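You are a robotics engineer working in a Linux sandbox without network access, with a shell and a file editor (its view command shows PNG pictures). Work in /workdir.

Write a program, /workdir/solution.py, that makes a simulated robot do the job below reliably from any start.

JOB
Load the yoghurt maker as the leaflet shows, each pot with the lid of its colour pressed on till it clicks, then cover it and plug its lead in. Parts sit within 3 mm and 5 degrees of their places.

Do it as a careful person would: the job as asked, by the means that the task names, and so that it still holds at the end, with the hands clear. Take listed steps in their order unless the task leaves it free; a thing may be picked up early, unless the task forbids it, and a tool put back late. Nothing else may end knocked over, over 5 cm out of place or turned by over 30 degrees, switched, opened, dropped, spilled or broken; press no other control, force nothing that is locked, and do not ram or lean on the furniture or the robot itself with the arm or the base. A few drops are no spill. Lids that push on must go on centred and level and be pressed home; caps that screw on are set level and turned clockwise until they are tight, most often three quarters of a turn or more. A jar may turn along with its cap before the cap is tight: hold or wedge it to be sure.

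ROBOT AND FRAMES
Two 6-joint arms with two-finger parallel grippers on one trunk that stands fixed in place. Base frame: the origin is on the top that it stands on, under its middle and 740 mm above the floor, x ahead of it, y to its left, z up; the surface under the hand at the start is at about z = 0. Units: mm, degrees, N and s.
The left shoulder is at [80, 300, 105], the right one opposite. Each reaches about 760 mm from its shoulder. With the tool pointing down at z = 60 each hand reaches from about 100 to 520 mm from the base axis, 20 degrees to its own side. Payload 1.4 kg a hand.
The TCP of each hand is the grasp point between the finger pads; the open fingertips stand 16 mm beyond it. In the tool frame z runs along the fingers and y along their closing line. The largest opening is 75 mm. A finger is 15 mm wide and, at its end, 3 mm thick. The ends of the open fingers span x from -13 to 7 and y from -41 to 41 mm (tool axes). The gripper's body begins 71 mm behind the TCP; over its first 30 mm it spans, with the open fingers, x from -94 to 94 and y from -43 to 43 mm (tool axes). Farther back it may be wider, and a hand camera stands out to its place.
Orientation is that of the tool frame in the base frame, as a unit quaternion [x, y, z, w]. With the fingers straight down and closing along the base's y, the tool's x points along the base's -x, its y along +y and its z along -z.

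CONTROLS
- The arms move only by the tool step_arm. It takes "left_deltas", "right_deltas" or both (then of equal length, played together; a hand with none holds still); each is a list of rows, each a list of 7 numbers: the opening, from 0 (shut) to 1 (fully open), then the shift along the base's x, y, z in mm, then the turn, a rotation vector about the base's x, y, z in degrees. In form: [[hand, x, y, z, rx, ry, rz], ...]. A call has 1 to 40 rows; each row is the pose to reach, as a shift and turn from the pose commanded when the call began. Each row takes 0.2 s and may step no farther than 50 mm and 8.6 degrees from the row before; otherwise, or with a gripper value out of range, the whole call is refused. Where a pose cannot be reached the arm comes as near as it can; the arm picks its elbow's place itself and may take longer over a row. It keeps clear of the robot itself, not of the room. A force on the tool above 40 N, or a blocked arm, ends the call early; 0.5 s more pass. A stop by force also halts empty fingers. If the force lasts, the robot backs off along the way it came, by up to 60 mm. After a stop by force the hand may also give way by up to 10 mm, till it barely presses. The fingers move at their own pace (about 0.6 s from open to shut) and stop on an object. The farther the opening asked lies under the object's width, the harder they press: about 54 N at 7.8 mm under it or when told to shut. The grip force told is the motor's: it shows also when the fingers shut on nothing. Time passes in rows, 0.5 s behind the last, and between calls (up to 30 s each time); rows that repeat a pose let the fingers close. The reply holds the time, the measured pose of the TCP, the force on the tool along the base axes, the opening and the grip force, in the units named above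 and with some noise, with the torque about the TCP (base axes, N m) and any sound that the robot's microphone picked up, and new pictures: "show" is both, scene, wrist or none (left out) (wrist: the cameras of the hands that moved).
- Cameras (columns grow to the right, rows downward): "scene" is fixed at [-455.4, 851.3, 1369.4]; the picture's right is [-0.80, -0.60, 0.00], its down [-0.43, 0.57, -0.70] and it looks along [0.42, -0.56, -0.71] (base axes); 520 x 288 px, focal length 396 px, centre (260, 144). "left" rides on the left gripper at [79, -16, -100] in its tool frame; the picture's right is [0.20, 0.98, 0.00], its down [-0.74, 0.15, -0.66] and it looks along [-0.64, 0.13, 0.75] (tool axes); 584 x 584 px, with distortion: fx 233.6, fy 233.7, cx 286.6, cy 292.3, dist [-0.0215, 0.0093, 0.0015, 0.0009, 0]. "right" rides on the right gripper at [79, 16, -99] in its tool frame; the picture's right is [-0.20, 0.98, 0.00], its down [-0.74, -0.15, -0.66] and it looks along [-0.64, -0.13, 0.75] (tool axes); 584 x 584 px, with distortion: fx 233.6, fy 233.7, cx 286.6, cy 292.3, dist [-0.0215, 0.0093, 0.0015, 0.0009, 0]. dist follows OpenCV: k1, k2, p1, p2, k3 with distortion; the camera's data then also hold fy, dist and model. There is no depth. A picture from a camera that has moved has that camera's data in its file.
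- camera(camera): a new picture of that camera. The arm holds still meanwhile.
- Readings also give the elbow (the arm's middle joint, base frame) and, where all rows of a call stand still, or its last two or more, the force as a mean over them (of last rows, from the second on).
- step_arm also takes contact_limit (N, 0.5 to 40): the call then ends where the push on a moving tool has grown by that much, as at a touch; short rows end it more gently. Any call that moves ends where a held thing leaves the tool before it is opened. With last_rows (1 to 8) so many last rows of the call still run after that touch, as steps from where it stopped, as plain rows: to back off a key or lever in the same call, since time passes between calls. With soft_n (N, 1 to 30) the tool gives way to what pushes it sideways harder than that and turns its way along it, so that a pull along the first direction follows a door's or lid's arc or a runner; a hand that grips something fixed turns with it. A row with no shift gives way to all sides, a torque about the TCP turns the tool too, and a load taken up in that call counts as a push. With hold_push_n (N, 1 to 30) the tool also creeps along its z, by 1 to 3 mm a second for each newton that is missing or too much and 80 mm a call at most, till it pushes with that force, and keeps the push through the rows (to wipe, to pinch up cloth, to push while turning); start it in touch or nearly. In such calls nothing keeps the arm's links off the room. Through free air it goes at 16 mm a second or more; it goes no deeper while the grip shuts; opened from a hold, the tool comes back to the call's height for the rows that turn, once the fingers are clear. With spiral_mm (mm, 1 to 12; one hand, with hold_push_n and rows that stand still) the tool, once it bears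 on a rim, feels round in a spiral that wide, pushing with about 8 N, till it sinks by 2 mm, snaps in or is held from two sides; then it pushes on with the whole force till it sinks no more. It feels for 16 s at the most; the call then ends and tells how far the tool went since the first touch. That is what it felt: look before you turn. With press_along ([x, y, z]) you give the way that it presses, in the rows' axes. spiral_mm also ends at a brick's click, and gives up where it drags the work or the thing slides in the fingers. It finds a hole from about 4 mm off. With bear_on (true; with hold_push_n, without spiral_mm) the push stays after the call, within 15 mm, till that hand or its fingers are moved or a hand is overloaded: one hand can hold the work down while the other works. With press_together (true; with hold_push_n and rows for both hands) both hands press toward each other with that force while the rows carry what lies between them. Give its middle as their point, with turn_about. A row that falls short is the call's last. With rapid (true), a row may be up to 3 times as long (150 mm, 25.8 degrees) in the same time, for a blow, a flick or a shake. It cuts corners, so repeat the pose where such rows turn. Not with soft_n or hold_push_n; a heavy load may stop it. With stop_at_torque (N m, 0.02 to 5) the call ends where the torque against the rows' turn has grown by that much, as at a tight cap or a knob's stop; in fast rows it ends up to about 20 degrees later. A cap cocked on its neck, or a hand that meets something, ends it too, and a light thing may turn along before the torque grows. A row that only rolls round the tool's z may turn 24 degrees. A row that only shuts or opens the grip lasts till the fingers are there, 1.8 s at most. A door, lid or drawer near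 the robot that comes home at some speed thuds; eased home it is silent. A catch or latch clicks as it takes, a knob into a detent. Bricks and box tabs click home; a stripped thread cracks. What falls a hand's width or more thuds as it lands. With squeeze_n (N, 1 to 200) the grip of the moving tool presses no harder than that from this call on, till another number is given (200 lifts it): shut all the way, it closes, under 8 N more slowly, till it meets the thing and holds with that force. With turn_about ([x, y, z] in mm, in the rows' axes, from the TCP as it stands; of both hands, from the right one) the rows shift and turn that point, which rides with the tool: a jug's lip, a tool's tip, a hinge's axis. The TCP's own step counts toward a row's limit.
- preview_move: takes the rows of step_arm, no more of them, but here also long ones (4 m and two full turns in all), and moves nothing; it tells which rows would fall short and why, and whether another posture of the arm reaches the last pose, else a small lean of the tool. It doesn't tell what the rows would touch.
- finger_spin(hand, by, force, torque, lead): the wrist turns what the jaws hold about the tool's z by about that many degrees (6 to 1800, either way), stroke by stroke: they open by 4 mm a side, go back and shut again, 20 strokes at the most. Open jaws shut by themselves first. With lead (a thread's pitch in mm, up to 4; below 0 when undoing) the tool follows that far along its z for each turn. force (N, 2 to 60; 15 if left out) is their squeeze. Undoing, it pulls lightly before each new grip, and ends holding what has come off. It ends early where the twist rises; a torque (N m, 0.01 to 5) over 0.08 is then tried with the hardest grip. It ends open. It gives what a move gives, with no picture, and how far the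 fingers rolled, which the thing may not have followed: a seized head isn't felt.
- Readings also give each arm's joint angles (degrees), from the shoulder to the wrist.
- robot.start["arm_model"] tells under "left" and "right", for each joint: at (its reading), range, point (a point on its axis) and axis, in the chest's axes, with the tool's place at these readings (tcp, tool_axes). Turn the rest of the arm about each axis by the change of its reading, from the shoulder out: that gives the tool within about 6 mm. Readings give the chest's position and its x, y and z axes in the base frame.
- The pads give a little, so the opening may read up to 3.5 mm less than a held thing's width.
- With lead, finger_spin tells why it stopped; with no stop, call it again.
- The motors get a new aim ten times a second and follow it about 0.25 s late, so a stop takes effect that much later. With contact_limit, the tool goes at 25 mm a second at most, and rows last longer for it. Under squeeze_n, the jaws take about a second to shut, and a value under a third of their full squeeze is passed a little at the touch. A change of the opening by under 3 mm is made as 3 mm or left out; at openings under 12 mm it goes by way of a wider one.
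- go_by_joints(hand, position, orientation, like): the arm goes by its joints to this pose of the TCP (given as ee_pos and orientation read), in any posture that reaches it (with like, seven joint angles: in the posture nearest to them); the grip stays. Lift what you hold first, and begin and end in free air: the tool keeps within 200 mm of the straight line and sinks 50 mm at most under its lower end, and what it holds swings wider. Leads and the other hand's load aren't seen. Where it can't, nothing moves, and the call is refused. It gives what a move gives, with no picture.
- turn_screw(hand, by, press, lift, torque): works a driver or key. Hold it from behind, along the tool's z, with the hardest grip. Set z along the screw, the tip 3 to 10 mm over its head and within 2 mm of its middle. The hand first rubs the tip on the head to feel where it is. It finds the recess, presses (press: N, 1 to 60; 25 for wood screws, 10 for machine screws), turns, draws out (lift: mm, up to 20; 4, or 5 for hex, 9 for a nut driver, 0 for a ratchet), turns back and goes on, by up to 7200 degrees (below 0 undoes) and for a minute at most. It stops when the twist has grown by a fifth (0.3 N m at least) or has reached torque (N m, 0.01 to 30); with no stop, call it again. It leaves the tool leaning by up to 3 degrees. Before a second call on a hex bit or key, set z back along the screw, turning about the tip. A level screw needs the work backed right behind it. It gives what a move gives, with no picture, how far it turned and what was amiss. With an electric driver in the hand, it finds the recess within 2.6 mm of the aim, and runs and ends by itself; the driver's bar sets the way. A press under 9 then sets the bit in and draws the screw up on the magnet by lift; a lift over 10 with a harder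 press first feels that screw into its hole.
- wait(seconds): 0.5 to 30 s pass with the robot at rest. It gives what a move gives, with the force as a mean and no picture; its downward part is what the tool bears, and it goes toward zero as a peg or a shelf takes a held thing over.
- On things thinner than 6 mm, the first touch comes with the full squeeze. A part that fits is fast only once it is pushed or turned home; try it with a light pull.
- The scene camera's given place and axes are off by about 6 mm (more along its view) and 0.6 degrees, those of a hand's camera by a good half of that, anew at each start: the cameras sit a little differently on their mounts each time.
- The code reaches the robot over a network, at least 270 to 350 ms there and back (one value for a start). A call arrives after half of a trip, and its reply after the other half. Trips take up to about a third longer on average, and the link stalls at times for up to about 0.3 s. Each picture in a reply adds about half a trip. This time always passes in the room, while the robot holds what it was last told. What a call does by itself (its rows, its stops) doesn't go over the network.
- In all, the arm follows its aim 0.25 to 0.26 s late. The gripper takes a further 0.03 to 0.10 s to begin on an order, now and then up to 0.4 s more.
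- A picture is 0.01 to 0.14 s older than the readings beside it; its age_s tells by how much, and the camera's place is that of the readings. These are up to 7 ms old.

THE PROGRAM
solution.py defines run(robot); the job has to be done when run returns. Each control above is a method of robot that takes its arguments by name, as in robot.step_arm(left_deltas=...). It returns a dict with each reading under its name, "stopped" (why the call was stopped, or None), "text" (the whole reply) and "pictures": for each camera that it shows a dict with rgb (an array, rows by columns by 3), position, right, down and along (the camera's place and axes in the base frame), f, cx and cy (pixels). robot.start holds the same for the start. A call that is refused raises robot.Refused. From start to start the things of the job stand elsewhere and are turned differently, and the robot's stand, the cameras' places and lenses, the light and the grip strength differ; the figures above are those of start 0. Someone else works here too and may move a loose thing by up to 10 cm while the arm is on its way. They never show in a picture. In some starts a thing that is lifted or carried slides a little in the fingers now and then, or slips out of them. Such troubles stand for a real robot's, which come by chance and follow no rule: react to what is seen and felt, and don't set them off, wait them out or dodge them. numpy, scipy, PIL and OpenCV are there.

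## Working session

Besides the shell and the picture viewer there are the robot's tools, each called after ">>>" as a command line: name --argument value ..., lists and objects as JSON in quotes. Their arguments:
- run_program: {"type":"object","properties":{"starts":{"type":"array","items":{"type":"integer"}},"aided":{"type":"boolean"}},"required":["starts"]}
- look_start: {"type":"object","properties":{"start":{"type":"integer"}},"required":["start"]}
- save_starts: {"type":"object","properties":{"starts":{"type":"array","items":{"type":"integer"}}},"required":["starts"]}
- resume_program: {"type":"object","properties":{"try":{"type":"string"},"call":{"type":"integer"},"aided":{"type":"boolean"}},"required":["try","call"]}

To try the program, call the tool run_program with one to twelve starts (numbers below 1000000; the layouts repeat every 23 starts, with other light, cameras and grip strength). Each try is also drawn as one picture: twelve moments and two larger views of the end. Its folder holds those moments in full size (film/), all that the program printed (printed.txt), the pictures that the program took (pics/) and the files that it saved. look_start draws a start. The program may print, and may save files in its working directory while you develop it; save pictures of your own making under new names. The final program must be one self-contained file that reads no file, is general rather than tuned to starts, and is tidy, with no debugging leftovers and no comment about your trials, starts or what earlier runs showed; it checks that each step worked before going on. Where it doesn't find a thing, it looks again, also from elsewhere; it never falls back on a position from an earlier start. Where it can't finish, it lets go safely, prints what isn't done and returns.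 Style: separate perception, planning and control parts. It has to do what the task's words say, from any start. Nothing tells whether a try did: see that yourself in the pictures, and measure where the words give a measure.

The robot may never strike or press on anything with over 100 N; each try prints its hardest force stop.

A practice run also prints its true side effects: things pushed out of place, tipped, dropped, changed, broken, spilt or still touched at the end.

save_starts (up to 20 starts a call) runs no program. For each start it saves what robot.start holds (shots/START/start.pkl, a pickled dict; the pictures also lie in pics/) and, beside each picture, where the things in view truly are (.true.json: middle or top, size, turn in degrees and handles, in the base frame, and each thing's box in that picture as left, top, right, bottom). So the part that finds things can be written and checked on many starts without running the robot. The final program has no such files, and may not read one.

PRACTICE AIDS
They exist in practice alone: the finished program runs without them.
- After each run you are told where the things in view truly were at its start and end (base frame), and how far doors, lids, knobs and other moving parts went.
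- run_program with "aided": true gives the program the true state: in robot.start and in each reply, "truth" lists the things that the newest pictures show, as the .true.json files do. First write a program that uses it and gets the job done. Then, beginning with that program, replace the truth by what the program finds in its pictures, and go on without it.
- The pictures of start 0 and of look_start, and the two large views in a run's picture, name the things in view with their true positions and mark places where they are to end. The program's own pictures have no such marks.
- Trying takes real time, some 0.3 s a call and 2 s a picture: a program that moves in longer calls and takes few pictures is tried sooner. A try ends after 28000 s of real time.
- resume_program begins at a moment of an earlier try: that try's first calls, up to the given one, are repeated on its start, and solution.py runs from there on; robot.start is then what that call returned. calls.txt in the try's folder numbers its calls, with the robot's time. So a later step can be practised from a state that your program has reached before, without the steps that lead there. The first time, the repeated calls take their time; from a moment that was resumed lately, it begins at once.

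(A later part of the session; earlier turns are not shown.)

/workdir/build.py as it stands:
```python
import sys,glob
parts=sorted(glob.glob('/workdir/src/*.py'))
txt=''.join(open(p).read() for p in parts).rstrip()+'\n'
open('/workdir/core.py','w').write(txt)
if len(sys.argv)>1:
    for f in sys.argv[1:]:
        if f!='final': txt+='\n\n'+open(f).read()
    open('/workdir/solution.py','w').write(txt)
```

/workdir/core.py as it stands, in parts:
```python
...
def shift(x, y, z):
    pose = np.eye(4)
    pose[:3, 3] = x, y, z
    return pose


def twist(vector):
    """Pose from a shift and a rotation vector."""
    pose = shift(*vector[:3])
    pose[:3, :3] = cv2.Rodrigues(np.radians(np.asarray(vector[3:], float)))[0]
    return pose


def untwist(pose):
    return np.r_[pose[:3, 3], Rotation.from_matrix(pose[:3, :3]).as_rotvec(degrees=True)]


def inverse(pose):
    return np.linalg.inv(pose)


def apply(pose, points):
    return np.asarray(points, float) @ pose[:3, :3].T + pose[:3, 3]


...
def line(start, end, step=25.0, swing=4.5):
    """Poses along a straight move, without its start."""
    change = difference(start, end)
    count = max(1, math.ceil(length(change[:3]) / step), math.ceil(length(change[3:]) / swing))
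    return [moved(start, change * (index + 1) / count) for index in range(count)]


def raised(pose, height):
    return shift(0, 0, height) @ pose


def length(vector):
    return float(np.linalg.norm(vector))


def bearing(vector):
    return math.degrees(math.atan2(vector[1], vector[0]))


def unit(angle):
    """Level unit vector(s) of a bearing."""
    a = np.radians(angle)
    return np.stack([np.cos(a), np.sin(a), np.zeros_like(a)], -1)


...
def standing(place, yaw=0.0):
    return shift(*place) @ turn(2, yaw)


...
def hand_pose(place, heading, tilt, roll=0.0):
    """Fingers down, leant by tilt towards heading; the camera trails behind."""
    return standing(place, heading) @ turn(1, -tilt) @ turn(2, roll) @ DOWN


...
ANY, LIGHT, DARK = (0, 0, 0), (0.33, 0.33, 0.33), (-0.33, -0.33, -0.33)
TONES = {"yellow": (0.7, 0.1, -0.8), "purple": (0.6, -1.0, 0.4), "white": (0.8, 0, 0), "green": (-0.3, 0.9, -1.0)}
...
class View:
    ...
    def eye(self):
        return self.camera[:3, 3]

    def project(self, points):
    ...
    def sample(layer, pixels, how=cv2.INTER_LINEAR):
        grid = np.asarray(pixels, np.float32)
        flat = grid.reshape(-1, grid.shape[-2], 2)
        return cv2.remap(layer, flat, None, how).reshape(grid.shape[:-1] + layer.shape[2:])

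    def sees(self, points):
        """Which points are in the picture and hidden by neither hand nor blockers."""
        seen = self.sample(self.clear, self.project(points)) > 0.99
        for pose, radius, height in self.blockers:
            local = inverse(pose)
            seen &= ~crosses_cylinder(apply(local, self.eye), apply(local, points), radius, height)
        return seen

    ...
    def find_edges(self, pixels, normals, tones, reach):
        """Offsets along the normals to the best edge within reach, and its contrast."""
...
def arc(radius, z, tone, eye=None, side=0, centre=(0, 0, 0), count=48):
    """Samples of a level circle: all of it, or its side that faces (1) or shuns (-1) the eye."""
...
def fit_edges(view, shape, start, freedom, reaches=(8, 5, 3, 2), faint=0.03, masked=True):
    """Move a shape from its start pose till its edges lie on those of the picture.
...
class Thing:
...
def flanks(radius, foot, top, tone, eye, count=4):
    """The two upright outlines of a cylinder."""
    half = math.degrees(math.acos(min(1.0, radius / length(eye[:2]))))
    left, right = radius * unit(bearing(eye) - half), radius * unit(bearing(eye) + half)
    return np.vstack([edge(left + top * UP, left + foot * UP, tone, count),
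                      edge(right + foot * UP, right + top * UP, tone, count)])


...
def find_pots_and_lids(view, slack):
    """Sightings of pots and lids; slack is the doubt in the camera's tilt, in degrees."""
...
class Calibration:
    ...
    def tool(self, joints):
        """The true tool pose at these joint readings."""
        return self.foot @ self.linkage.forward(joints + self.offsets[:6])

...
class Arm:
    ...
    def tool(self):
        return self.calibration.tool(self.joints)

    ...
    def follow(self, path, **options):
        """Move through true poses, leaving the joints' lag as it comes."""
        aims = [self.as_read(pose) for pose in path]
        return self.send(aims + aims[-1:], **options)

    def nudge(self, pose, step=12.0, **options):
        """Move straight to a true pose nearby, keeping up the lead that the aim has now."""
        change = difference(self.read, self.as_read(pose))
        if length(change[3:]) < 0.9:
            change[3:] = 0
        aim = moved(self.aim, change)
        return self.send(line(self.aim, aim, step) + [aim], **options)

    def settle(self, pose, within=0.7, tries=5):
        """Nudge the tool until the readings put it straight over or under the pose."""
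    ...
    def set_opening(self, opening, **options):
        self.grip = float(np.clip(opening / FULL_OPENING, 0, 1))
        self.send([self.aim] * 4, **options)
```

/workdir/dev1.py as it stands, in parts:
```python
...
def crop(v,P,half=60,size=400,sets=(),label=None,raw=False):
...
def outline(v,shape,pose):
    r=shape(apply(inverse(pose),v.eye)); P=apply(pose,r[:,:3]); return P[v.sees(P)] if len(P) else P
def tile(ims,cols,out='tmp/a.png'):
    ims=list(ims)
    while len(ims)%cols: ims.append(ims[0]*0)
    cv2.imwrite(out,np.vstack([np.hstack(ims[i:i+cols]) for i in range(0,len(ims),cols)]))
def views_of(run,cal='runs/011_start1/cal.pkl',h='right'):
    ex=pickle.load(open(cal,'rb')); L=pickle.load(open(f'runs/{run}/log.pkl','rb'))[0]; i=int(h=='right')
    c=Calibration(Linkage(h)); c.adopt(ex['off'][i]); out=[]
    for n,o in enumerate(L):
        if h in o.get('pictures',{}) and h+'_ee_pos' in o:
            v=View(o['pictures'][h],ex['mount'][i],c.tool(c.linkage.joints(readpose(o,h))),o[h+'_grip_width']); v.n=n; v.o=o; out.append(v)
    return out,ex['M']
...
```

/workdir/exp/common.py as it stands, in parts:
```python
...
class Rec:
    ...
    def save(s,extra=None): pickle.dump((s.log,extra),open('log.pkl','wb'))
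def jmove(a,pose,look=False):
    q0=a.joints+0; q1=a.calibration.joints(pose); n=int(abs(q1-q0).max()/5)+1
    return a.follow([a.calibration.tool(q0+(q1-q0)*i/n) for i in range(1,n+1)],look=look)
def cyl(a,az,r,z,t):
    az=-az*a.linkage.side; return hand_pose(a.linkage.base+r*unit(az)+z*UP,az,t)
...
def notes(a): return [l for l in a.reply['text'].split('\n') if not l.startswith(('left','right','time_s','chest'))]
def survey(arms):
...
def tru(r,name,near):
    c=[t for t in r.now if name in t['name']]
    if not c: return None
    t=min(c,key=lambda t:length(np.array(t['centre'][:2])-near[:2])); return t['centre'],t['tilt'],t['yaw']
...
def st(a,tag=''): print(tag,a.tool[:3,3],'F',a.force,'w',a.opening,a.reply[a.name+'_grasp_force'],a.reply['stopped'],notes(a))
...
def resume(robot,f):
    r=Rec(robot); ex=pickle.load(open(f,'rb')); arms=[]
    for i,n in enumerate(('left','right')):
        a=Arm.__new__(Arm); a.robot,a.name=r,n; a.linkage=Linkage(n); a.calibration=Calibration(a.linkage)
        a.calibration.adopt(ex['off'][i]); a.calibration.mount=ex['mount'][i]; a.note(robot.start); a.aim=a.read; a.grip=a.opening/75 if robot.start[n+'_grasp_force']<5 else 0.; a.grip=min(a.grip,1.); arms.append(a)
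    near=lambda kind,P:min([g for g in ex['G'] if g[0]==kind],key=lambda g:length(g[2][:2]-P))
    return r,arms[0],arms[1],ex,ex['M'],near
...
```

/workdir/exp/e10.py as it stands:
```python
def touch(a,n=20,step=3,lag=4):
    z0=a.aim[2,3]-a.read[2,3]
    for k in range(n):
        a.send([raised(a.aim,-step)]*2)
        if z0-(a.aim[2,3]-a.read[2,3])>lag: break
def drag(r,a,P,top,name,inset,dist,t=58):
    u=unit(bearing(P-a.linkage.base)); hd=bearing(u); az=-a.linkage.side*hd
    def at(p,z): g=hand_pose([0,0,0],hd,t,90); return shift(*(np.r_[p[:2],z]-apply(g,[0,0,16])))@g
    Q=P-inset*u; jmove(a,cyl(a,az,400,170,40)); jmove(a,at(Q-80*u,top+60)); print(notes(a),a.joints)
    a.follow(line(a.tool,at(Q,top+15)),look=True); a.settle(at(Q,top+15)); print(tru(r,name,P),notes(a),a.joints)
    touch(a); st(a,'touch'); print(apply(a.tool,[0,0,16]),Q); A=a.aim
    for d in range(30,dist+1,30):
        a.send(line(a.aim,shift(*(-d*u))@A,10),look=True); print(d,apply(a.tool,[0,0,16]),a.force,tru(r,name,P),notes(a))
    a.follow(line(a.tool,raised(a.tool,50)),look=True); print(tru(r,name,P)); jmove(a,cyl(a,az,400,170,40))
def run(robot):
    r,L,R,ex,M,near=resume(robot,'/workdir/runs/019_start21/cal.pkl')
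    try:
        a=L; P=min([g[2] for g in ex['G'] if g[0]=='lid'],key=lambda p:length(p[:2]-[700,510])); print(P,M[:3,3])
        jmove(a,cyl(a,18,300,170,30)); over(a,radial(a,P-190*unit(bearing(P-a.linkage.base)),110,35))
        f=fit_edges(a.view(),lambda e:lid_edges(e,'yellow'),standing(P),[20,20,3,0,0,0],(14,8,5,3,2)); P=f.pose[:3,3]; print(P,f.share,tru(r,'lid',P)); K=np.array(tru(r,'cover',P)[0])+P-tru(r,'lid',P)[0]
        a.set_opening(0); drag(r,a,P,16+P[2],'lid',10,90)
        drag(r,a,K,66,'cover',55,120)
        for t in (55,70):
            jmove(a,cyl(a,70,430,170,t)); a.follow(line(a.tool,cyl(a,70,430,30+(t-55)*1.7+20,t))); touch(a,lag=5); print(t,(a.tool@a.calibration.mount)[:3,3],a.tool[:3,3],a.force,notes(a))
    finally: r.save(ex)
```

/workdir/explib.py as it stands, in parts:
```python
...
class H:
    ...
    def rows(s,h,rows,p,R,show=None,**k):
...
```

>>> resume_program --try "019_start21" --call 14 --aided true

```text
start 21: the program ran to its end; ended at 174 s after 83 calls; force stops 0; side effects: none; picture: runs/020_start21/film.png
truly, at the start (base frame, mm): yoghurt maker middle [467.0, 180.0, 26.0], turned -135.0 degrees; plain yoghurt pot middle [53.0, 83.0, 32.0], turned -61.0 degrees; damson yoghurt pot middle [271.0, -87.0, 32.0], turned -143.0 degrees; quince yoghurt pot middle [285.0, 92.0, 32.0], turned -144.0 degrees; damson yoghurt pot middle [433.0, -77.0, 32.0], turned 6.0 degrees; quince yoghurt pot middle [236.0, 235.0, 32.0], turned -4.0 degrees; damson yoghurt pot middle [358.0, -12.0, 32.0], turned -144.0 degrees; quince yoghurt pot middle [169.0, -11.0, 32.0], turned -74.0 degrees; clear cover middle [813.0, 287.0, 42.0], turned -133.0 degrees; white pot lid middle [593.0, 423.0, 8.0], turned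 -141.0 degrees; purple pot lid middle [698.0, 405.0, 8.0], turned -66.0 degrees; yellow pot lid middle [504.0, 452.0, 8.0], turned 144.0 degrees; purple pot lid middle [370.0, 408.0, 8.0], turned 143.0 degrees; yellow pot lid middle [142.0, -139.0, 8.0], turned -126.0 degrees; purple pot lid middle [426.0, 554.0, 8.0], turned -51.0 degrees; yellow pot lid middle [756.0, 509.0, 8.0], turned -95.0 degrees
truly, at the end (base frame, mm): yoghurt maker middle [467.0, 180.0, 26.0], turned -135.0 degrees; plain yoghurt pot middle [53.0, 83.0, 32.0], turned -61.0 degrees; damson yoghurt pot middle [271.0, -87.0, 32.0], turned -143.0 degrees; quince yoghurt pot middle [285.0, 92.0, 32.0], turned -144.0 degrees; damson yoghurt pot middle [433.0, -77.0, 32.0], turned 6.0 degrees; quince yoghurt pot middle [236.0, 235.0, 32.0], turned -4.0 degrees; damson yoghurt pot middle [358.0, -12.0, 32.0], turned -144.0 degrees; quince yoghurt pot middle [169.0, -11.0, 32.0], turned -74.0 degrees; clear cover middle [795.0, 288.0, 42.0], turned -133.0 degrees; white pot lid middle [593.0, 423.0, 8.0], turned -141.0 degrees; purple pot lid middle [698.0, 405.0, 8.0], turned -66.0 degrees; yellow pot lid middle [504.0, 452.0, 8.0], turned 144.0 degrees; purple pot lid middle [370.0, 408.0, 8.0], turned 143.0 degrees; yellow pot lid middle [142.0, -139.0, 8.0], turned -126.0 degrees; purple pot lid middle [426.0, 554.0, 8.0], turned -51.0 degrees; yellow pot lid middle [685.0, 487.0, 8.0], turned -94.0 degrees
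[757.8 505.9   0. ] [458.9 175.    0. ]
[757.1 507.6   7.6] 0.8913043478260869 ([756.0, 509.0, 8.0], 0, -95.0)
[] [-22.2  41.1  82.8   0.1  84.5  87.3]
([756.0, 509.0, 8.0], 0, -95.0) [] [-21.5  65.8  47.5  10.4  84.5  88.7]
touch [737.  501.3  32.1] F [0.4 0.6 3.1] w 0.0 39.2 None []
[750.1 505.3  23.8] [747.5 504.8   7.6]
30 [724.7 498.5  24.2] [4.  1.  2.2] ([735.0, 502.0, 8.0], 0, -94.0) []
60 [695.6 489.4  23.5] [3.5 1.1 1.9] ([710.0, 493.0, 8.0], 0, -94.0) []
90 [667.1 482.   22.8] [3.5 1.  1.8] ([685.0, 487.0, 8.0], 0, -94.0) []
([685.0, 487.0, 8.0], 0, -94.0)
[] [-5.1 34.2 84.4  5.5 83.9 87.2]
([813.0, 287.0, 42.0], 0, -133.0) [] [-4.2 57.7 53.  13.4 84.  88.7]
touch [745.7 286.8  76.5] F [ 0.3 -0.3  1.7] w 0.0 39.2 None []
[759.2 286.5  67.9] [759.1 286.7  41.6]
30 [733.5 286.9  68.5] [ 4.2 -0.3  1.5] ([806.0, 287.0, 42.0], 0, -133.0) []
60 [704.7 288.   67.9] [3.9 0.  1.5] ([796.0, 288.0, 42.0], 0, -133.0) []
90 [668.  288.8  56. ] [ 2.7  0.5 -1.2] ([795.0, 288.0, 42.0], 0, -133.0) []
120 [637.3 290.   55.6] [ 3.2 -0.1 -0.7] ([795.0, 288.0, 42.0], 0, -133.0) []
([795.0, 288.0, 42.0], 0, -133.0)
55 [181.2 588.5 -18.6] [208.2 704.3 -10.1] [-0.6  0.5  1.4] []
70 [183.7 594.5 -24.4] [209.2 704.5  13.9] [-1.   0.3  1. ] []
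```

```bash
cd /workdir
python3 - <<'E'
s=open('exp/e10.py').read()
s=s[:s.index('def drag')]+'''def run(robot):
    r,L,R,ex,M,near=resume(robot,'/workdir/runs/019_start21/cal.pkl')
    try:
        a=L; K=np.array([814,286,7.]); u=unit(bearing(K-a.linkage.base)); t=76
        def at(p,z,t=t): g=hand_pose([0,0,0],bearing(u),t); return shift(*(np.r_[p[:2],z]-apply(g,[0,0,12])))@g
        jmove(a,cyl(a,0,300,190,30)); jmove(a,cyl(a,0,560,170,50),True); a.set_opening(55)
        jmove(a,at(K-60*u,140),True); print(notes(a),a.joints); a.follow(line(a.tool,at(K-30*u,95)),look=True); a.settle(at(K-30*u,88))
        for d in (15,5,0): a.nudge(at(K-d*u,85),look=True); st(a,d); print(a.joints,tru(r,'cover',K))
        a.set_opening(0,look=True); st(a,'grip'); print(tru(r,'cover',K))
        a.nudge(at(K-8*u,97),look=True); st(a); print(tru(r,'cover',K))
        a.nudge(at(K-40*u,110),look=True); st(a); print(tru(r,'cover',K))
        a.nudge(at(K-140*u+[0,80,0],110),look=True); st(a); print(tru(r,'cover',K))
        a.nudge(at(K-140*u+[0,80,0],82)); st(a); a.set_opening(60,look=True); print(tru(r,'cover',K)); a.follow(line(a.tool,raised(a.tool,70)))
        a.set_opening(0); P=np.array([290,480,0]); u=unit(bearing(P-a.linkage.base)); P=P+u*170
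        for t in (55,70):
            jmove(a,at(P,190,t)); a.follow(line(a.tool,at(P,40+(t-55)*1.9,t))); touch(a,lag=5); print(t,(a.tool@a.calibration.mount)[:3,3],apply(a.tool,[0,0,16]),a.force,notes(a))
    finally: r.save(ex)
'''
s=s.replace("P=np.array([290,480,0]); u=unit(bearing(P-a.linkage.base)); P=P+u*170","P=np.array([400,480,0]); u=unit(bearing(P-a.linkage.base))")
open('exp/e11.py','w').write(s)
E
python3 build.py exp/common.py exp/e11.py
```

```text
(no output)
```

>>> resume_program --try "019_start21" --call 14 --aided true

```text
start 21: the program ran to its end; ended at 121 s after 50 calls; force stops 5, the hardest at 52 N; side effects: none; picture: runs/021_start21/film.png
truly, at the start (base frame, mm): yoghurt maker middle [467.0, 180.0, 26.0], turned -135.0 degrees; plain yoghurt pot middle [53.0, 83.0, 32.0], turned -61.0 degrees; damson yoghurt pot middle [271.0, -87.0, 32.0], turned -143.0 degrees; quince yoghurt pot middle [285.0, 92.0, 32.0], turned -144.0 degrees; damson yoghurt pot middle [433.0, -77.0, 32.0], turned 6.0 degrees; quince yoghurt pot middle [236.0, 235.0, 32.0], turned -4.0 degrees; damson yoghurt pot middle [358.0, -12.0, 32.0], turned -144.0 degrees; quince yoghurt pot middle [169.0, -11.0, 32.0], turned -74.0 degrees; clear cover middle [813.0, 287.0, 42.0], turned -133.0 degrees; white pot lid middle [593.0, 423.0, 8.0], turned -141.0 degrees; purple pot lid middle [698.0, 405.0, 8.0], turned -66.0 degrees; yellow pot lid middle [504.0, 452.0, 8.0], turned 144.0 degrees; purple pot lid middle [370.0, 408.0, 8.0], turned 143.0 degrees; yellow pot lid middle [142.0, -139.0, 8.0], turned -126.0 degrees; purple pot lid middle [426.0, 554.0, 8.0], turned -51.0 degrees; yellow pot lid middle [756.0, 509.0, 8.0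], turned -95.0 degrees
truly, at the end (base frame, mm): yoghurt maker middle [467.0, 180.0, 26.0], turned -135.0 degrees; plain yoghurt pot middle [53.0, 83.0, 32.0], turned -61.0 degrees; damson yoghurt pot middle [271.0, -87.0, 32.0], turned -143.0 degrees; quince yoghurt pot middle [285.0, 92.0, 32.0], turned -144.0 degrees; damson yoghurt pot middle [433.0, -77.0, 32.0], turned 6.0 degrees; quince yoghurt pot middle [236.0, 235.0, 32.0], turned -4.0 degrees; damson yoghurt pot middle [358.0, -12.0, 32.0], turned -144.0 degrees; quince yoghurt pot middle [169.0, -11.0, 32.0], turned -74.0 degrees; clear cover middle [679.0, 367.0, 42.0], turned -134.0 degrees; white pot lid middle [566.0, 444.0, 8.0], turned -138.0 degrees; purple pot lid middle [648.0, 498.0, 8.0], turned -90.0 degrees; yellow pot lid middle [504.0, 452.0, 8.0], turned 144.0 degrees; purple pot lid middle [370.0, 408.0, 8.0], turned 143.0 degrees; yellow pot lid middle [142.0, -139.0, 8.0], turned -126.0 degrees; purple pot lid middle [426.0, 554.0, 8.0], turned -51.0 degrees; yellow pot lid middle [756.0, 509.0, 8.0], turned -95.0 degrees
[] [-0.1 49.  63.7 -6.8 87.2  0.5]
15 [789.2 286.2  96.9] F [-5.1  0.5  0. ] w 54.9 0.2 None []
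[ 0.2 66.1 43.2 -5.5 87.5  1.1] ([813.0, 287.0, 42.0], 0, -133.0)
5 [797.5 286.4  87.2] F [-5.4  0.7  0.4] w 54.9 0.0 None []
[ 0.2 72.3 31.7  1.6 87.6  1.2] ([813.0, 287.0, 42.0], 0, -133.0)
0 [802.8 286.2  94. ] F [-0.4  1.   1.4] w 54.9 0.1 None []
[ 0.2 76.4 22.5  6.  87.5  1.2] ([813.0, 287.0, 42.0], 0, -133.0)
grip [802.  286.3  90.9] F [-2.4  0.1  2.3] w 31.0 50.5 None []
([812.0, 287.0, 43.0], 0, -133.0)
 [797.9 286.2 105.4] F [-2.   0.2  0.6] w 31.0 50.6 None []
([805.0, 287.0, 42.0], 0, -133.0)
 [756.5 287.5  91.8] F [ 6.2  0.4 -0.3] w 31.0 50.7 None []
([768.0, 287.0, 42.0], 0, -134.0)
 [659.3 367.6 104.7] F [ 3.6  1.  -1.3] w 31.0 50.9 None []
([672.0, 365.0, 57.0], 3, -134.0)
 [662.9 368.6  96.4] F [-1.3 -0.7  2. ] w 31.0 51.2 None []
([679.0, 367.0, 42.0], 0, -134.0)
55 [292.6 407.9  12. ] [402.9 480.3   8.7] [-3.4 -1.3 18.9] ['stops so far: 4, the hardest at 52 N', 'stopped in row 2 (left hand): the force on the tool passed its limit at 48 N (the readings are from after the stop); the commanded pose is now the measured one']
70 [294.1 407.3  19.8] [400.2 479.7  49.6] [-10.5  -4.1  22.2] ['stops so far: 5, the hardest at 52 N', 'stopped in row 2 (left hand): the force on the tool passed its limit at 48 N (the readings are from after the stop); the commanded pose is now the measured one']
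```

```bash
cd /workdir
cat > tmp/c1.py <<'E'
from dev1 import *
from tmp.v4 import survey
D={}
for f in sorted(glob.glob('runs/007*'))[:4]+['runs/005_start1','runs/019_start21','runs/011_start1']:
    L=pickle.load(open(f+'/log.pkl','rb')); L=L[0][:15] if isinstance(L,tuple) else L
    T={(t['name'],tuple(t['centre']),t.get('yaw')) for o in L for t in o.get('truth',[])}
    V,cals,M,G,n=survey(L); D[f]=(V,M,T)
    m=[t for t in T if 'maker' in t[0]][0]; off=M[:3,3]-apply(standing(m[1],m[2]+180),[-9.5,-4.2,-26])
    for name,z in (('plug',14),('cover',79)):
        t=[t for t in T if name in t[0]]
        if not t: print(f,name,'none'); continue
        P=np.r_[t[0][1][:2],z]+off; out=[]
        for v in V:
            if v.sees(P[None])[0] and length(v.eye-P)<800:
                c=v.sample(v.image,v.project(P[None]))[0]+12; s='%d:(%.2f %.2f %.2f)'%(length(v.eye-P),np.log(c[0]/c[1]),np.log(c[2]/c[1]),c[1]/v.level)
                out.append((length(v.eye-P),s))
        print(f[5:],name,' '.join(s for d,s in sorted(out)[:5]))
for k,(V,M,T) in D.items():
    for v in V: v.classes=v.clear=v.image=None
pickle.dump(D,open('tmp/surveys.pkl','wb'))
E
./py tmp/c1.py | grep -v '^\['
```

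```text
runs/007_start0 plug none
007_start0 cover 487:(-0.40 -0.25 0.88) 510:(-0.43 -0.26 0.83) 537:(-0.45 -0.25 0.91) 538:(-0.44 -0.26 0.83) 563:(-0.42 -0.26 0.90)
007_start12 plug 266:(-0.01 0.01 0.35) 292:(-0.00 0.02 0.45) 324:(-0.01 0.02 0.42) 324:(0.00 0.02 0.37) 352:(-0.01 0.03 0.47)
007_start12 cover 485:(-0.44 -0.25 0.80) 490:(-0.49 -0.27 0.75) 526:(-0.48 -0.26 0.88)
007_start21 plug 445:(-0.04 -0.03 0.43) 486:(0.01 -0.01 0.39) 495:(-0.01 0.00 0.44) 537:(-0.02 0.01 0.50) 790:(-0.03 -0.04 1.28)
007_start21 cover 704:(-0.42 -0.26 0.88) 705:(-0.43 -0.25 0.83) 749:(-0.39 -0.23 0.91)
007_start6 plug 307:(0.00 0.00 0.40) 318:(0.02 0.00 0.38) 348:(0.00 -0.01 0.39) 356:(0.01 0.00 0.41) 466:(-0.02 -0.03 0.41)
007_start6 cover 505:(-0.48 -0.24 0.88) 544:(-0.43 -0.26 0.89) 559:(-0.37 -0.22 1.01)
runs/005_start1 plug none
005_start1 cover 159:(-0.47 -0.25 0.81) 251:(-0.46 -0.25 0.79) 366:(-0.39 -0.23 0.76) 368:(-0.43 -0.25 0.77)
019_start21 plug 447:(-0.02 -0.02 0.43) 486:(0.01 -0.05 0.39) 491:(-0.00 -0.02 0.40) 535:(-0.01 0.01 0.51) 780:(-0.04 -0.04 1.07)
019_start21 cover 695:(-0.39 -0.25 0.88) 712:(-0.43 -0.24 0.88) 741:(-0.36 -0.23 1.00)
runs/011_start1 plug none
011_start1 cover 482:(-0.42 -0.22 0.68) 508:(-0.43 -0.22 0.78) 527:(-0.43 -0.23 0.82) 550:(-0.42 -0.21 0.88) 557:(-0.41 -0.21 0.80)
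```

```bash
cd /workdir; cat > refine.py <<'E'
from dev1 import *
def refine(shape,p,free,cases,its=4,show=True,half=70):
    """shape(eye,p); cases: (view,pose,freedom[,extra])"""
    p=np.array(p,float); cases=[list(c) for c in cases]
    for it in range(its):
        A=np.eye(len(free))*1e-2; b=np.zeros(len(free)); S=[]
        for c in cases:
            v,P0,fr=c[:3]; sh=lambda e,p=p:shape(e,p,*c[3:])
            f=fit_edges(v,sh,P0,fr,(14,10,6,4,3,2,2)); S.append(f); P=f.pose; eye=apply(inverse(P),v.eye); rows=sh(eye)
            if f.count<10: continue
            ok=v.sees(apply(P,rows[:,:3])); px=v.project(apply(P,rows[:,:3])); al=v.project(apply(P,rows[:,:3]+.1*rows[:,3:6]))-px
            n=al[:,::-1]*[-1,1]/np.linalg.norm(al,axis=1)[:,None]; off,con=v.find_edges(px,n,rows[:,6:],4 if it<2 else 2)
            J=np.stack([((v.project(apply(P@twist(e),rows[:,:3]))-px)*n).sum(1)/.01 for e in np.eye(6)*.01],1); K=[]
            for i in free:
                q=p.copy(); q[i]+=1e-3; r2=shape(eye,q,*c[3:])
                K.append(((v.project(apply(P,r2[:,:3]))-px)*n).sum(1)/1e-3 if len(r2)==len(rows) else 0*off)
            K=np.array(K).T; w=ok*(con>.03)/(1+(off/(2 if it<2 else .7))**2)
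            H=np.linalg.inv(J.T@(J*w[:,None])+np.diag(np.maximum(fr,1e-3)**-2.)); B=K.T@(J*w[:,None])
            A+=K.T@(K*w[:,None])-B@H@B.T; b+=K.T@(w*off)-B@H@(J.T@(w*off)-untwist(inverse(P0)@P)*np.maximum(fr,1e-3)**-2.)
        p[free]+=np.linalg.solve(A,b); print(p,'share',np.mean([f.share for f in S]).round(3))
    print('sd',np.sqrt(np.diag(np.linalg.inv(A)))*.5)
    ims=[]
    for c,f in list(zip(cases,S))[:12]:
        print(getattr(c[0],'n',''),untwist(inverse(c[1])@f.pose),round(f.share,2),f.count); o=outline(c[0],lambda e:shape(e,p,*c[3:]),f.pose)
        if len(o):
            px=c[0].project(o); ims.append(crop(c[0],o.mean(0),int(np.ptp(px,axis=0).max()*.65)+5,330,[(o,(0,0,255))]))
    if show: tile(ims,4)
    return p
E
cat > tmp/r1.py <<'E'
from refine import *
def pot(eye,p,col):
    t=np.array(TONES[col]); dr,dz,r,z0,z1=p
    return np.vstack([arc(dr,dz,TONES['white'],eye,-1),arc(r,z1,-t,eye,1),arc(r,z0,t,eye,1),flanks(r,z0,z1,t,eye)])
V,M=views_of('011_start1'); D={v.n:v for v in V}; cases=[]
P=fit_edges(D[16],Thing('pot','purple',None).edges,standing([266,-492,0]),[8,8,3,0,0,0],(14,8,5,3,2)).pose; print(P[:3,3])
H=inverse(D[24].tool)@P
cases=[(D[16],P,[4,4,4,.5,.5,0],'purple')]+[(D[n],D[n].tool@H,[4,4,4,1,1,0],'purple') for n in (24,25,28,32)]+[(D[40],raised(M,24),[4,4,4,.5,.5,0],'purple')]
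for n,v in D.items():
    if n<17:
        for s in find_pots_and_lids(v,1):
            if s.kind=='pot' and s.colour!='white' and length(s.local)<330: cases.append((v,standing(s.place),[4,4,4,.5,.5,0],s.colour))
print(len(cases)); refine(pot,[21.4,57.8,27,20,44],[0,3,4],cases)
E
./py tmp/r1.py
```

```text
[ 263.81 -494.63    0.43]
14
[21.41 57.8  27.   23.92 44.16] share 0.655
[21.39 57.8  27.   24.14 44.32] share 0.884
[21.3  57.8  27.   23.95 44.09] share 0.881
[21.28 57.8  27.   23.93 44.07] share 0.883
sd [0.06 0.14 0.13]
16 [-0.79  0.87  1.17 -0.04  0.04 -0.  ] 0.89 65
24 [-1.25  1.16  1.61 -0.21  0.05 -0.  ] 0.98 53
25 [-1.15  0.85  1.55 -0.44 -0.    0.  ] 0.94 51
28 [-1.18  0.95  1.56 -0.46  0.14 -0.  ] 0.78 42
32 [-1.13  0.94  1.58 -0.43  0.01 -0.  ] 0.93 50
40 [-0.43  0.57  1.34  0.11 -0.05  0.  ] 0.89 65
0 [-1.79  1.86  4.57  0.14  0.24 -0.  ] 0.74 52
9 [-0.74  0.88  1.58 -0.07 -0.06 -0.  ] 0.83 62
13 [-0.25  0.2   0.15 -0.09  0.04  0.  ] 0.91 70
14 [-1.39  0.86  1.67 -0.05  0.06 -0.  ] 0.88 60
14 [-0.18  2.76  2.78 -0.06  0.02 -0.  ] 0.83 64
16 [-1.    1.15  1.57 -0.05  0.02 -0.  ] 0.9 66
```

View /workdir/tmp/a.png

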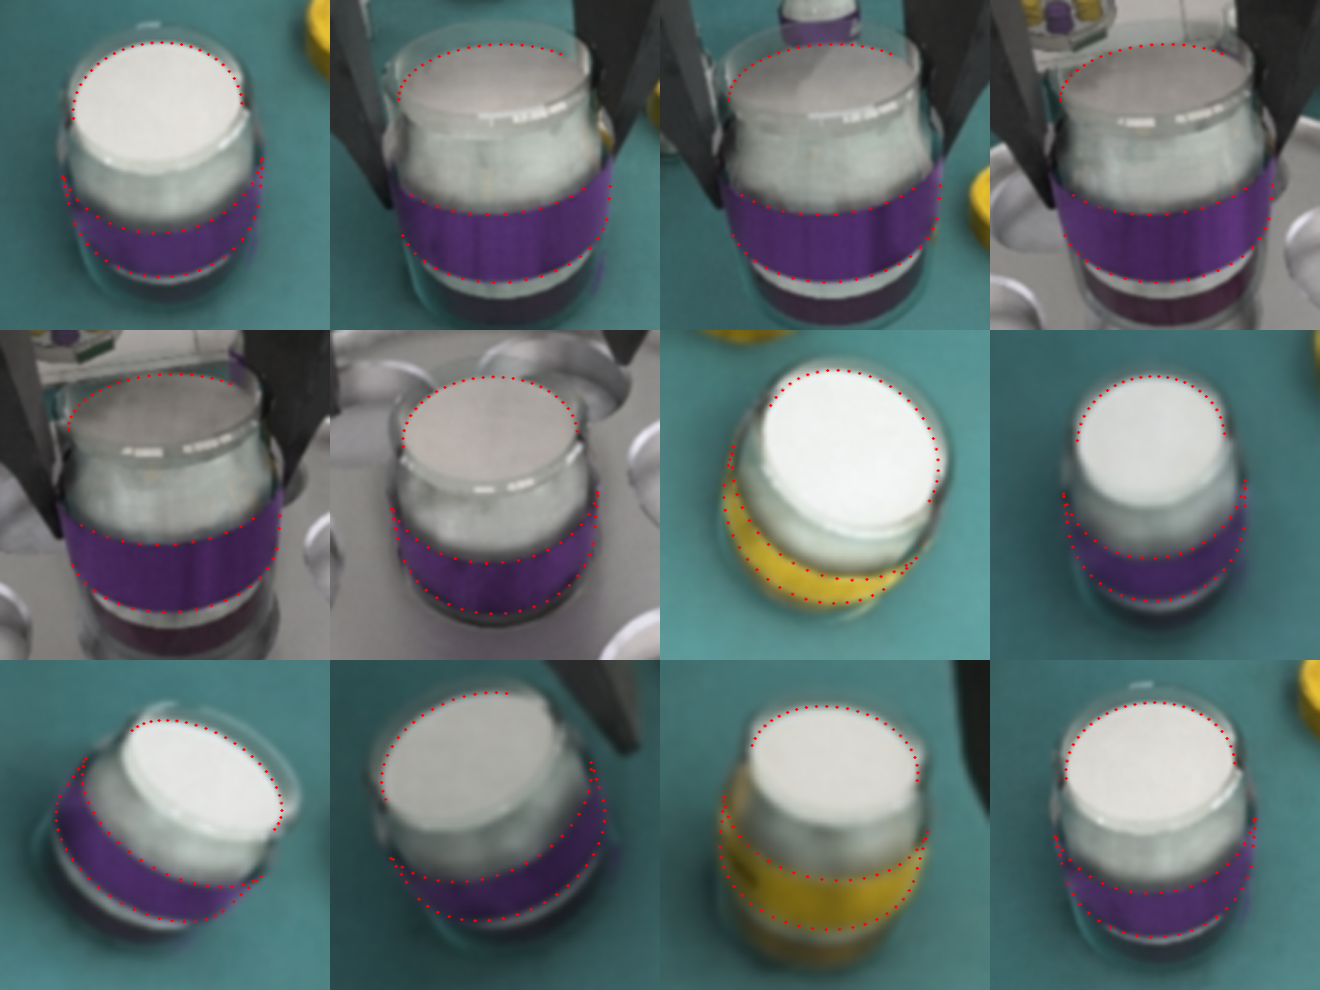

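```bash
cd /workdir; cat > tmp/r2.py <<'E'
from refine import *
def knob(eye,p):
    t=np.array(TONES['green']); r,z0,z1,r1,r0=p
    low=arc(r0,z0,t,eye,1,count=32)
    return np.vstack([arc(r1,z1,t,eye,-1,count=32),flanks(r,z0+1.5,z1-1.5,t,eye),low])
V,M=views_of('013_start1',h='left'); cases=[]
for v in V:
    if v.n in (23,24,29): cases.append((v,standing([547,36,2]),[4,4,4,.5,.5,0]))
V,M=views_of('021_start21',cal='runs/019_start21/cal.pkl',h='left')
for v in V[:5]: cases.append((v,standing([813,286,6]),[4,4,4,.5,.5,0]))
V,M=views_of('020_start21',cal='runs/019_start21/cal.pkl',h='left')
for v in V[:1]: cases.append((v,standing([813,286,6]),[4,4,4,.5,.5,0]))
refine(knob,[15.7,70,83.5,15,15],[1,3,4],cases)
E
./py tmp/r2.py
```

```text
[15.7  69.09 83.5  15.5  15.22] share 0.44
[15.7  68.33 83.5  15.85 15.24] share 0.477
[15.7  68.08 83.5  15.59 15.36] share 0.47
[15.7  67.86 83.5  15.42 15.43] share 0.465
sd [0.13 0.21 0.19]
23 [ 3.94  3.37  1.52 -0.09  0.04  0.  ] 0.66 25
24 [ 2.73  2.53 -2.54 -0.05  0.08 -0.  ] 0.45 17
29 [ 0.48 -2.37 -2.85  0.06  0.06  0.  ] 0.33 8
2 [-1.68 -0.61 -6.55  0.01 -0.01  0.  ] 0.53 21
4 [ 2.08  0.37  2.26  0.   -0.02  0.  ] 0.57 23
5 [-0.3   4.36  1.14 -0.1  -0.04  0.  ] 0.34 13
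10 [ 0.69 -5.28 -0.81  0.18  0.   -0.  ] 0.33 13
11 [-1.36  0.72 -2.15 -0.06 -0.07  0.  ] 0.33 13
3 [-1.39 -1.45  0.18 -0.02 -0.15 -0.  ] 0.64 25
```

View /workdir/tmp/a.png

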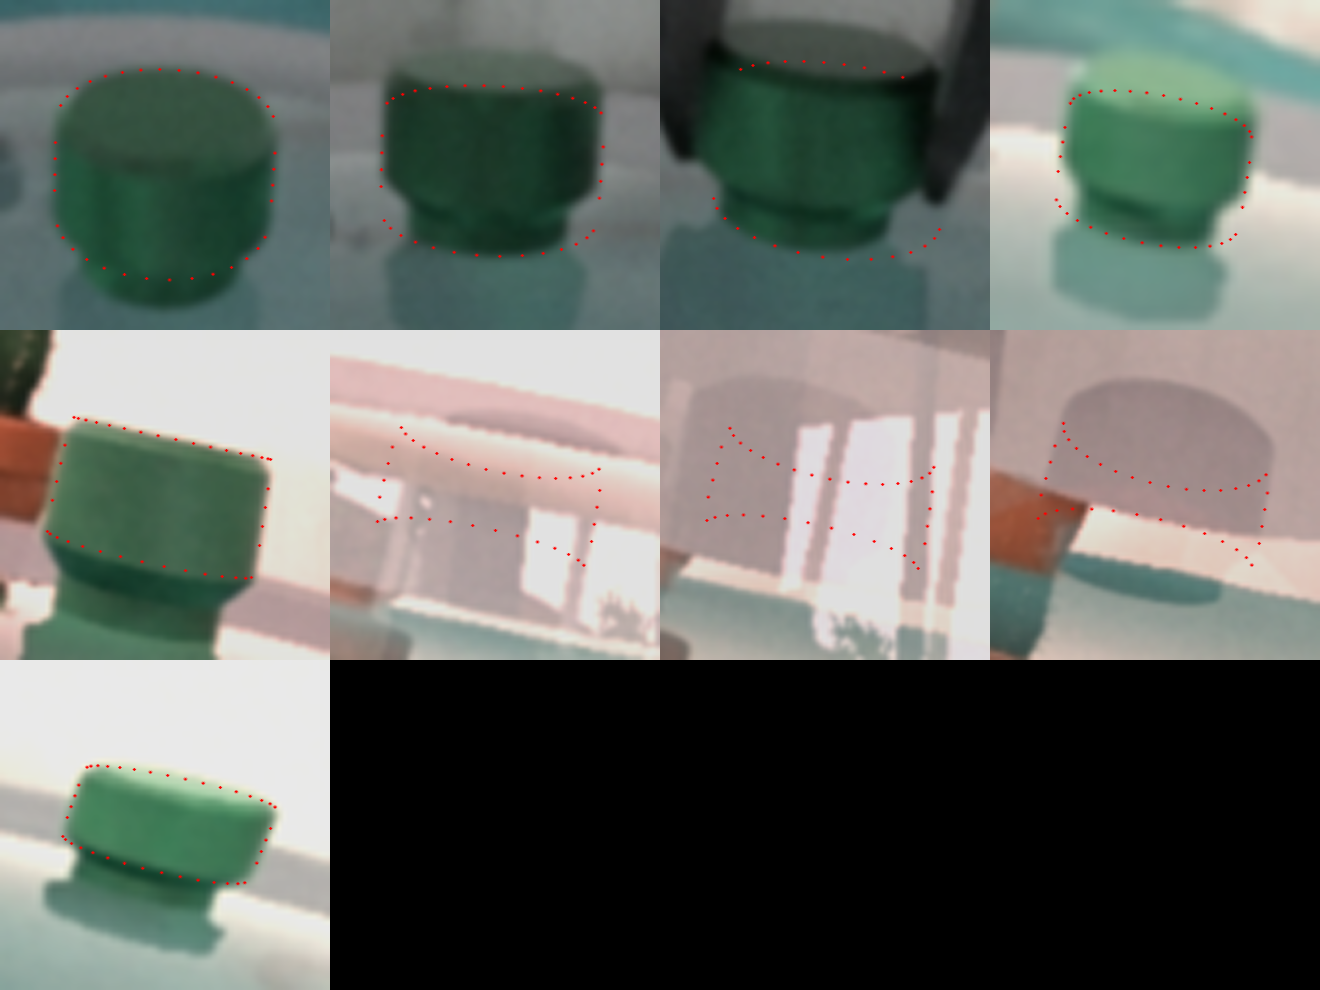

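```bash
cd /workdir; python3 - <<'E'
s=open('tmp/r2.py').read()
a=s.index('def knob'); b=s.index('V,M=')
s=s[:a]+'''def knob(eye,p):
    t=np.array(TONES['green']); r,z0,z1,r1,r0=p
    return np.vstack([arc(r1,z1,ANY,eye,-1,count=32),flanks(r,69.5,82.5,ANY,eye,6),arc(r0,z0,(-.6,0,-.6),eye,1,count=32)])
'''+s[b:]
s=s.replace("for v in V[:5]","for v in V[:2]").replace("[15.7,70,83.5,15,15]","[15.7,61.5,83.8,14.6,11.3]").replace("standing([547,36,2]),[4,4,4","standing([548,38,2]),[4,4,2.5").replace("(23,24,29)","(4,18,19,23,24,29)")
open('tmp/r2.py','w').write(s)
E
./py tmp/r2.py
```

```text
[15.7  60.84 83.8  14.21 11.69] share 0.81
[15.7  60.49 83.8  14.17 11.57] share 0.926
[15.7  60.3  83.8  14.03 11.66] share 0.934
[15.7  60.28 83.8  13.98 11.72] share 0.924
sd [0.11 0.17 0.12]
4 [ 3.58 -6.25  3.64  0.18  0.23  0.  ] 0.66 29
18 [ 1.92 -2.01 -2.63  0.06  0.06  0.  ] 0.86 38
19 [-0.58 -4.67 -1.19  0.09 -0.05  0.  ] 1.0 44
23 [ 2.31  1.64  2.43 -0.02 -0.    0.  ] 1.0 42
24 [ 3.74  0.17  2.62 -0.06 -0.01  0.  ] 0.95 40
29 [ 1.22 -1.94  3.09 -0.02  0.01 -0.  ] 1.0 26
2 [-2.09 -0.62  0.14  0.04 -0.13 -0.  ] 0.95 42
4 [-3.37  0.64  1.86 -0.02 -0.17 -0.  ] 0.98 42
3 [-0.42 -1.81  0.04  0.04 -0.05 -0.  ] 0.91 39
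```

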